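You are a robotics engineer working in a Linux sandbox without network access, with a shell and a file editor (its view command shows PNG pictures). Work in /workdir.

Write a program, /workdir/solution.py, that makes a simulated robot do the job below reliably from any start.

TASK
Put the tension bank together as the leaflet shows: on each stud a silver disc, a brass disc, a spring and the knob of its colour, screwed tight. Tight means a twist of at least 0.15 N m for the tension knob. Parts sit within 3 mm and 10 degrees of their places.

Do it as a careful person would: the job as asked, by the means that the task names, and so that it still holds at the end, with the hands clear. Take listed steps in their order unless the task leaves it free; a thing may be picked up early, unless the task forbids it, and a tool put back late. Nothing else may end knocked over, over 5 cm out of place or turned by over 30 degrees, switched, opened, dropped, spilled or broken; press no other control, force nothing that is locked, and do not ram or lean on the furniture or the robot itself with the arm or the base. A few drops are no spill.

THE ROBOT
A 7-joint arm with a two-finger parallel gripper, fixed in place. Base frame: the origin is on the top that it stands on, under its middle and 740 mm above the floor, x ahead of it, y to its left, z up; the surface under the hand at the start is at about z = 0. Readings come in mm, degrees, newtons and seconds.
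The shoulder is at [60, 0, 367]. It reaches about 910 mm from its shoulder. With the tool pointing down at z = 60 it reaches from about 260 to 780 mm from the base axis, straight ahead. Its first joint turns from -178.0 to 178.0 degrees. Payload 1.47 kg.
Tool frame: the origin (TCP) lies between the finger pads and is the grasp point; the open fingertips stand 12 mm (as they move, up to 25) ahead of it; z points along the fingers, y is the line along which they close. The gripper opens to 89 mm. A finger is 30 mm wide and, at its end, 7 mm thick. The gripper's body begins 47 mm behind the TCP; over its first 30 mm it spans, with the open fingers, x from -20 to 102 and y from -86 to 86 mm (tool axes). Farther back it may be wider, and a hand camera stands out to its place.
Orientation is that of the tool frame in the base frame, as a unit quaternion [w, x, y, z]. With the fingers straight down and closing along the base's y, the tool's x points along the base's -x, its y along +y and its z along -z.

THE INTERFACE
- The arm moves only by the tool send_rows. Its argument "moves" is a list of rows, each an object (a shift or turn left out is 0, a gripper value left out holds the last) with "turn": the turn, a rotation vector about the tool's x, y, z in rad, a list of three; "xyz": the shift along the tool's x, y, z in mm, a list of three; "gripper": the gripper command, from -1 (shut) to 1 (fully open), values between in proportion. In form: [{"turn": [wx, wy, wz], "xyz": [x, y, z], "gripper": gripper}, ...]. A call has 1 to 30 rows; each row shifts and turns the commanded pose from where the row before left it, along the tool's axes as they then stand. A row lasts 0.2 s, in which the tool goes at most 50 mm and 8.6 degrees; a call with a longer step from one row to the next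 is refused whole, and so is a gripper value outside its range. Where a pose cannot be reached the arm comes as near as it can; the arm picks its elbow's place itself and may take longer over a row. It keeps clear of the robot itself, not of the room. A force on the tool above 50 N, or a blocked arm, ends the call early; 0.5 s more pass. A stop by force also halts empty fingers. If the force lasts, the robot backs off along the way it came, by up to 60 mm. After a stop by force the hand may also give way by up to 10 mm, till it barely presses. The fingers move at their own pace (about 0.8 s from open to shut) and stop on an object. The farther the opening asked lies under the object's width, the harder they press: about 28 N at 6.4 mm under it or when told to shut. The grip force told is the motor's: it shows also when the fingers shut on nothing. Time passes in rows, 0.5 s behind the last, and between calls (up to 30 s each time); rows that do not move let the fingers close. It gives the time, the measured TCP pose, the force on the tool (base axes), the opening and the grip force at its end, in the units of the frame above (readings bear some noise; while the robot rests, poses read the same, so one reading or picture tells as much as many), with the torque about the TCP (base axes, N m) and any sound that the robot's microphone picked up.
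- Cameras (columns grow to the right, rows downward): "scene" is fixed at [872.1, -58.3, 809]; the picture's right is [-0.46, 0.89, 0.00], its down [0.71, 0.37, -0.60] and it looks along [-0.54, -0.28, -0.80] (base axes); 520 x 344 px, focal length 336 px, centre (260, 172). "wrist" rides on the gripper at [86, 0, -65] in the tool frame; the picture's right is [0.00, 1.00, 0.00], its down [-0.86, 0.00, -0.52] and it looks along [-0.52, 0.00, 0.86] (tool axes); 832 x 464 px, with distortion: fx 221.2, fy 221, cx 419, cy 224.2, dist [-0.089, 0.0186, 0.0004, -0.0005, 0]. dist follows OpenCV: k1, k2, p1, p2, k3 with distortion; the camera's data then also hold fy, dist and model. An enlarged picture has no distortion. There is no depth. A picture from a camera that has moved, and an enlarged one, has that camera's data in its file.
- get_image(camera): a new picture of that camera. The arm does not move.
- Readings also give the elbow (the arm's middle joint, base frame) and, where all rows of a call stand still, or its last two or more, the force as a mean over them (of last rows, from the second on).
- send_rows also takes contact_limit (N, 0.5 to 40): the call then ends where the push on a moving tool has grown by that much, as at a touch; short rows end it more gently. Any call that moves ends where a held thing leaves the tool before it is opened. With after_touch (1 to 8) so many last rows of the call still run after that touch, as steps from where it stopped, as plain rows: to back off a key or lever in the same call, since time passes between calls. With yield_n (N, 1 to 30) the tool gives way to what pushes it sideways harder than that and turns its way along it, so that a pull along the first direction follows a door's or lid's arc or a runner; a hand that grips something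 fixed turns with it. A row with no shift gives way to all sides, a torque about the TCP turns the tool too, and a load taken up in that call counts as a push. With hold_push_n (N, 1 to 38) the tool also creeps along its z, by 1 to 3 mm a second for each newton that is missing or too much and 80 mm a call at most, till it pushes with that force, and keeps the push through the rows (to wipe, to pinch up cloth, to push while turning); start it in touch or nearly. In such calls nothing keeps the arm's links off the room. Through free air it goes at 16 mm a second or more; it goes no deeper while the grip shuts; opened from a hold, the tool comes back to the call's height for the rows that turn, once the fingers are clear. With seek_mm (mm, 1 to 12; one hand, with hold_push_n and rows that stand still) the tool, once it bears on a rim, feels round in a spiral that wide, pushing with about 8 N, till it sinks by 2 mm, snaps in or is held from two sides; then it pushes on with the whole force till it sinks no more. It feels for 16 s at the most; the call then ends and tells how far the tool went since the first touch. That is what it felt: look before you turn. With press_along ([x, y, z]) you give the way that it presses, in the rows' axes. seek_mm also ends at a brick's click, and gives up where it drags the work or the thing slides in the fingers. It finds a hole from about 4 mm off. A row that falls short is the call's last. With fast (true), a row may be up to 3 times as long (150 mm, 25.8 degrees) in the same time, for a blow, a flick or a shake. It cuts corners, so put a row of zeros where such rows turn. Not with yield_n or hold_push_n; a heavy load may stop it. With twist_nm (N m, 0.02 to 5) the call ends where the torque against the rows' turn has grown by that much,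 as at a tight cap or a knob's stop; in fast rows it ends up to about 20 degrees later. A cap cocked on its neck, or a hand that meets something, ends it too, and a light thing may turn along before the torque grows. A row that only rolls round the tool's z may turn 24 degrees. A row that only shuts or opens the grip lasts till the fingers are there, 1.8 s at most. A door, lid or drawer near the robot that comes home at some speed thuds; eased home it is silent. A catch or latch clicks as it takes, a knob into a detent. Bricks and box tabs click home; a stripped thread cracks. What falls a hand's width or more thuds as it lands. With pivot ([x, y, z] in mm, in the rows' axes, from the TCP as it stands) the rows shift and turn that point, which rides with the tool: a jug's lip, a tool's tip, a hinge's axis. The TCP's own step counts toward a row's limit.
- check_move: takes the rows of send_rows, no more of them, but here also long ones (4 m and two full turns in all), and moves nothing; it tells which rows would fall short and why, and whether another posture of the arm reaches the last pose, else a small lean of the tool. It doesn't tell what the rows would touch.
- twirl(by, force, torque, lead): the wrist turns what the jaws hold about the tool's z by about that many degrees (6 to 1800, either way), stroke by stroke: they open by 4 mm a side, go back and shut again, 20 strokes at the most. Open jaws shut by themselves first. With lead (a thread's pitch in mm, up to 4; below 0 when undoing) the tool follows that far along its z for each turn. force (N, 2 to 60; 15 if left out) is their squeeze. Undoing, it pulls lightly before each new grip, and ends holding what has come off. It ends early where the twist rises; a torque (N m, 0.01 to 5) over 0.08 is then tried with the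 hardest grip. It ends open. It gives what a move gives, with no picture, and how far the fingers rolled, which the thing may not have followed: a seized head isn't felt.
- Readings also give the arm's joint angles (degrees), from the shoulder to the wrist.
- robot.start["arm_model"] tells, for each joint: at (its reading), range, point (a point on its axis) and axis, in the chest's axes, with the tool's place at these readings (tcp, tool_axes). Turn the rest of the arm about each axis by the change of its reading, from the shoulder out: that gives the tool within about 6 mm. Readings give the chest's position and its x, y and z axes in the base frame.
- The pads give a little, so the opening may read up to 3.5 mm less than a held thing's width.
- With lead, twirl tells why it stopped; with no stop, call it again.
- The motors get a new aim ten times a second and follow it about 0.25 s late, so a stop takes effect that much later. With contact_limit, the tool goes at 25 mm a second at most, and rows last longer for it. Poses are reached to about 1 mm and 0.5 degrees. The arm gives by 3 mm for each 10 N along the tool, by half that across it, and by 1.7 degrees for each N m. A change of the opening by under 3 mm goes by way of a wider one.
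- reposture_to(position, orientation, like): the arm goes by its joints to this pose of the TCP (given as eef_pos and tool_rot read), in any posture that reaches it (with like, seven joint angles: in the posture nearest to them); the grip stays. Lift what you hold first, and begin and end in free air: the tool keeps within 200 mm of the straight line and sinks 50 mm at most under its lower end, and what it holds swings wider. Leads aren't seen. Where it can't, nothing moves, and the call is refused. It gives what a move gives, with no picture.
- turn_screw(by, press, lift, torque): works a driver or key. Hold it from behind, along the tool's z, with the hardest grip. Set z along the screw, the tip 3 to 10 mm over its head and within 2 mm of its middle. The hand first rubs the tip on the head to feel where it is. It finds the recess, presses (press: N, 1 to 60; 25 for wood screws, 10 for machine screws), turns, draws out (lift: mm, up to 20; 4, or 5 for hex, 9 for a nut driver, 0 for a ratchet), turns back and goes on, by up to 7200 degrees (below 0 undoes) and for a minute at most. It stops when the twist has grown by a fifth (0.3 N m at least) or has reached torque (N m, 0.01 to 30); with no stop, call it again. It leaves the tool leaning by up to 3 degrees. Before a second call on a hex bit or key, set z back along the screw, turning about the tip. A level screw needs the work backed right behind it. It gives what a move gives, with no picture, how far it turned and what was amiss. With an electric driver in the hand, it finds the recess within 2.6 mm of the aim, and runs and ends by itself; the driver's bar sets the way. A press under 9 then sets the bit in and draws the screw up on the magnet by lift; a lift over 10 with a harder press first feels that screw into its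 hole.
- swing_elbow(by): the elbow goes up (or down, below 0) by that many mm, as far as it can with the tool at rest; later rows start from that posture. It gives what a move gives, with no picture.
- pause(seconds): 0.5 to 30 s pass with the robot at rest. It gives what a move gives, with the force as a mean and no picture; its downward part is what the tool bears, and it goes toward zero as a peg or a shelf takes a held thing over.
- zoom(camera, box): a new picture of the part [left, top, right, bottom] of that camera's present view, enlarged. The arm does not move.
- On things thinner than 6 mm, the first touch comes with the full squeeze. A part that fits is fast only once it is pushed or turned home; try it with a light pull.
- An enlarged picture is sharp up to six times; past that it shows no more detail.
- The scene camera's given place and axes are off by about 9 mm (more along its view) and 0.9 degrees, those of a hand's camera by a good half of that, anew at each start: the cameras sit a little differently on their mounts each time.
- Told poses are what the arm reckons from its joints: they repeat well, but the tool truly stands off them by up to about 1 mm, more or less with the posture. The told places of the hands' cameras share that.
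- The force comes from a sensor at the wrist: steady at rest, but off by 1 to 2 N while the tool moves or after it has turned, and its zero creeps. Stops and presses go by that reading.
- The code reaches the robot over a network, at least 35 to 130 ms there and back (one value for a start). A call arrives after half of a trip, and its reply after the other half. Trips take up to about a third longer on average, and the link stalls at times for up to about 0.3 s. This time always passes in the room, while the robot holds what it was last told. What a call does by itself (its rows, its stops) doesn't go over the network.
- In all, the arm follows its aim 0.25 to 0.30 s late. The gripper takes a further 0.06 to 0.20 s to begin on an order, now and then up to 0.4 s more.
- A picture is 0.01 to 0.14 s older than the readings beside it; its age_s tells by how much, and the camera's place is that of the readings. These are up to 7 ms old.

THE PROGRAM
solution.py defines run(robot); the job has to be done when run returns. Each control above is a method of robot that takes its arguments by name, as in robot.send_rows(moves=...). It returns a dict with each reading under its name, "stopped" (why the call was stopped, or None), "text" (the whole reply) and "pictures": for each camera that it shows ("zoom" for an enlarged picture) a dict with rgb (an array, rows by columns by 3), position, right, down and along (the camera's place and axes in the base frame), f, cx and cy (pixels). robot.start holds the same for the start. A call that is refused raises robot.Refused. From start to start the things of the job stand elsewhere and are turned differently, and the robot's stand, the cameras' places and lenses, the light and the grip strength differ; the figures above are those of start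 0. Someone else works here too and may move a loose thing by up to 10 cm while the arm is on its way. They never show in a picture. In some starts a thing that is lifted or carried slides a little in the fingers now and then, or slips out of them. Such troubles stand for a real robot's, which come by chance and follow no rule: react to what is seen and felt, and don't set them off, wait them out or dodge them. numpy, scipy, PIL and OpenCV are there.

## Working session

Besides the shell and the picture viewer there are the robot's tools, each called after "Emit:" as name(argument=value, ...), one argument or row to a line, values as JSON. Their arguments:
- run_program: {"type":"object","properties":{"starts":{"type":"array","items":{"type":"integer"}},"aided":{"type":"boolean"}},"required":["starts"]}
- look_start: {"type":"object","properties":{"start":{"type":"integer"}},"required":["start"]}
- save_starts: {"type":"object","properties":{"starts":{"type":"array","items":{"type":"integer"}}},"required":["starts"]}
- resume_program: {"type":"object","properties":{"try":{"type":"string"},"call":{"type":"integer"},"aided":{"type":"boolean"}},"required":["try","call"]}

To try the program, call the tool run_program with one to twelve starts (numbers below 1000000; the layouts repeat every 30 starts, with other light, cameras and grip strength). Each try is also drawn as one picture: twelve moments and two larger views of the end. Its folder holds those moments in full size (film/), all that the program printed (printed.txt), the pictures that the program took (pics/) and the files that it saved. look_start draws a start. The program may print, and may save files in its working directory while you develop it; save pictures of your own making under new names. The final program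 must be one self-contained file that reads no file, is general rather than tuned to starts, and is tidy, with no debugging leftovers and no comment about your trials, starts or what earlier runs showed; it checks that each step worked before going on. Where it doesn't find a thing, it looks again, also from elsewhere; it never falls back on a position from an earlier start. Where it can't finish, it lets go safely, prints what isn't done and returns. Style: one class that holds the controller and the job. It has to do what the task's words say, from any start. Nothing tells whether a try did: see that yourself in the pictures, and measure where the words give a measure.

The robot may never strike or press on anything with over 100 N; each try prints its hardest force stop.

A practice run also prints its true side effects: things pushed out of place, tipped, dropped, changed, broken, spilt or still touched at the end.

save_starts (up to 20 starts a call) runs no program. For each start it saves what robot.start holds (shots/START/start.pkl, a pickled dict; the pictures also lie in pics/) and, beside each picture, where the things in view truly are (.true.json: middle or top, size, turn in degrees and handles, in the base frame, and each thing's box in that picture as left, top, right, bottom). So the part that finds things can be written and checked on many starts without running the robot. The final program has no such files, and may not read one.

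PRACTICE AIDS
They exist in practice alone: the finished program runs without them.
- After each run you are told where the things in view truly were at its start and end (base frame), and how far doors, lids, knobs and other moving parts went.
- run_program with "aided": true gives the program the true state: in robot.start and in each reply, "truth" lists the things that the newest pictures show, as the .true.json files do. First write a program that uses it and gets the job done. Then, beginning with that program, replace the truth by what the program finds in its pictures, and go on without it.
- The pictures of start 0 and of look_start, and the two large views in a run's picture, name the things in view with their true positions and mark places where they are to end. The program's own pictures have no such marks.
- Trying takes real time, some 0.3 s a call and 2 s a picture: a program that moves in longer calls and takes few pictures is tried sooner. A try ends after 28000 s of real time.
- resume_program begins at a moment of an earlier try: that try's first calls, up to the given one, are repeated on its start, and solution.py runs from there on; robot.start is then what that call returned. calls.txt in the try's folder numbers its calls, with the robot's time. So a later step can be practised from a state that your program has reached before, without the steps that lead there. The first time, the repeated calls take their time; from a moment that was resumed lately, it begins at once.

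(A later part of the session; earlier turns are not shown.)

View /workdir/dev/m.png

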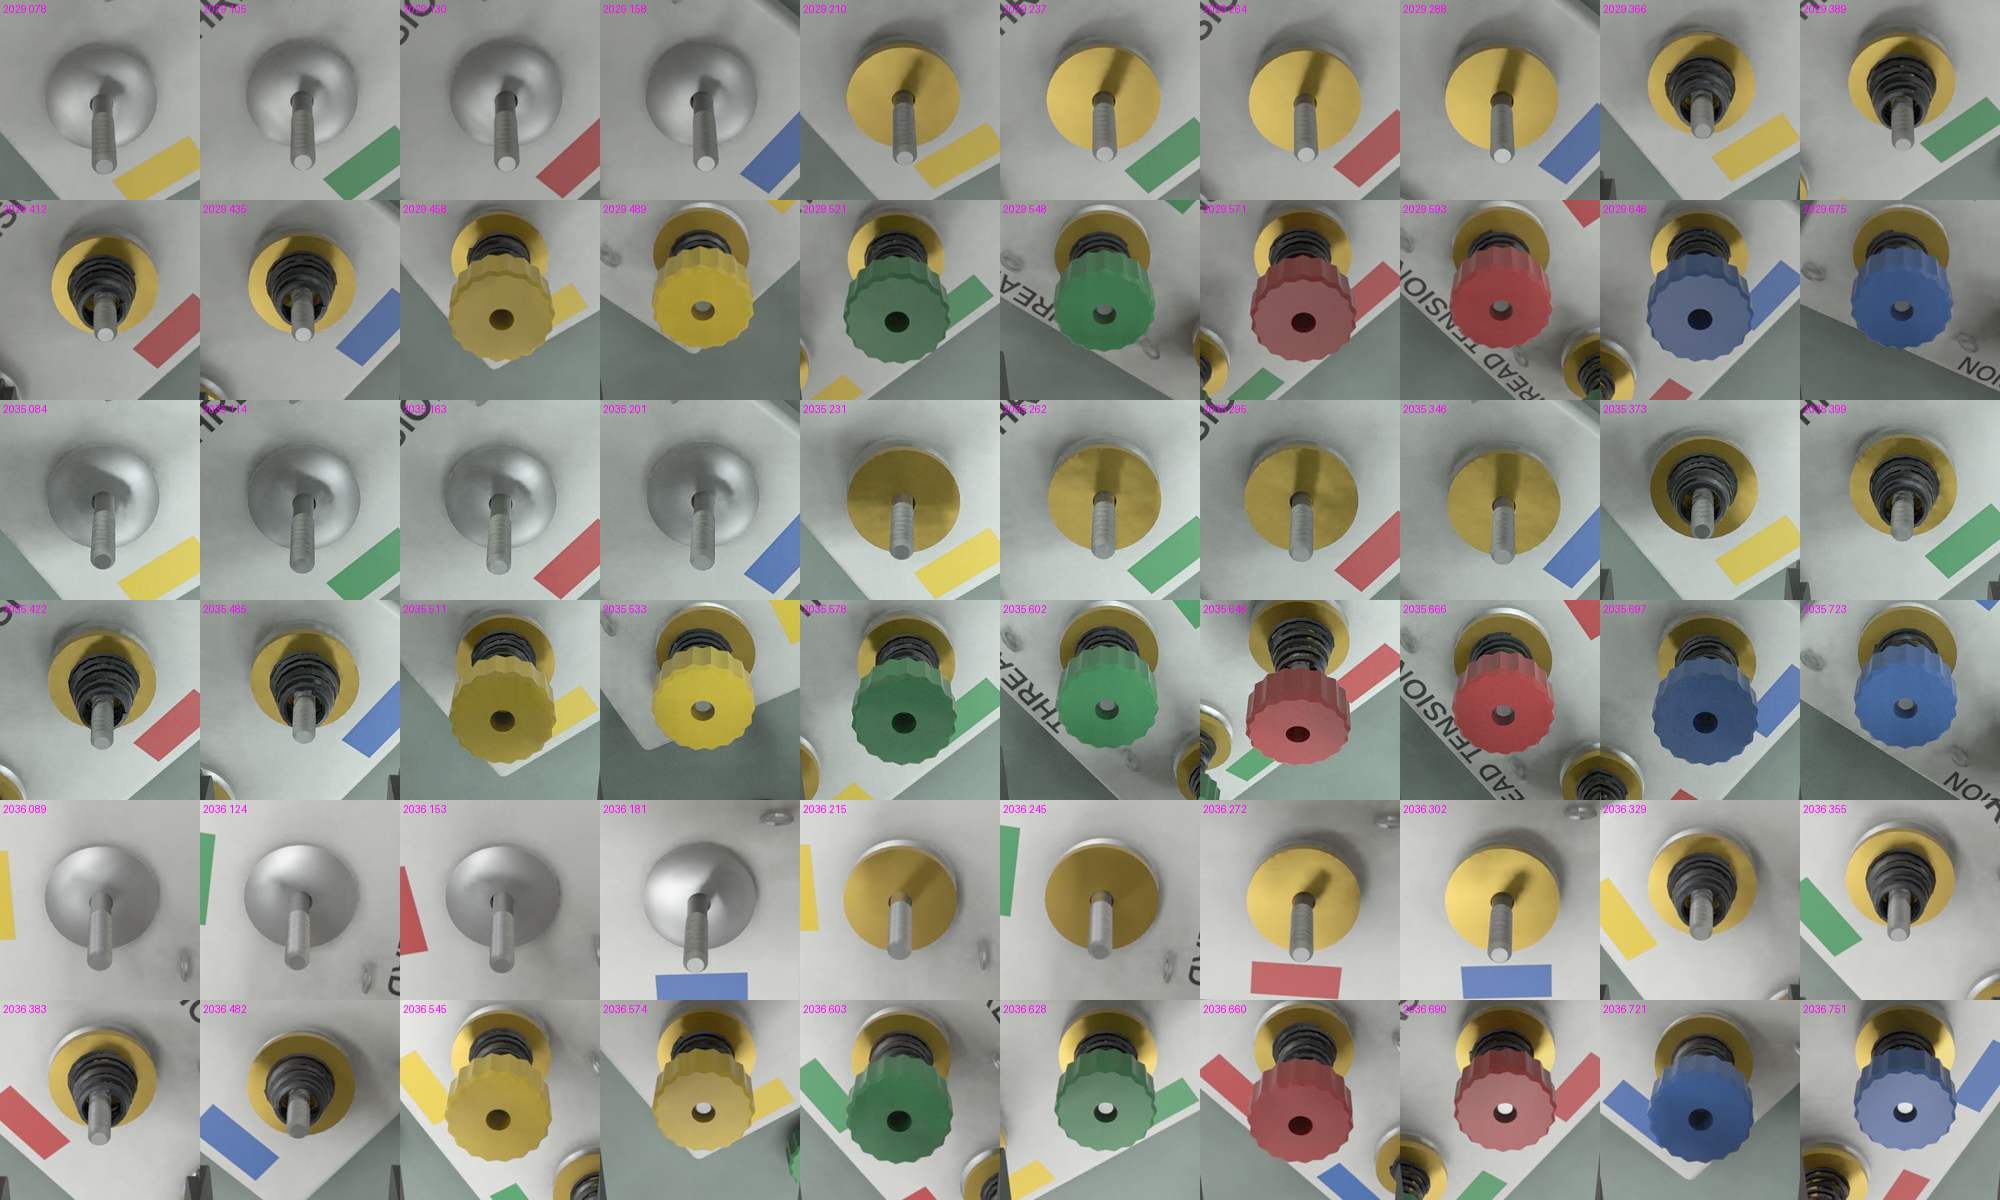

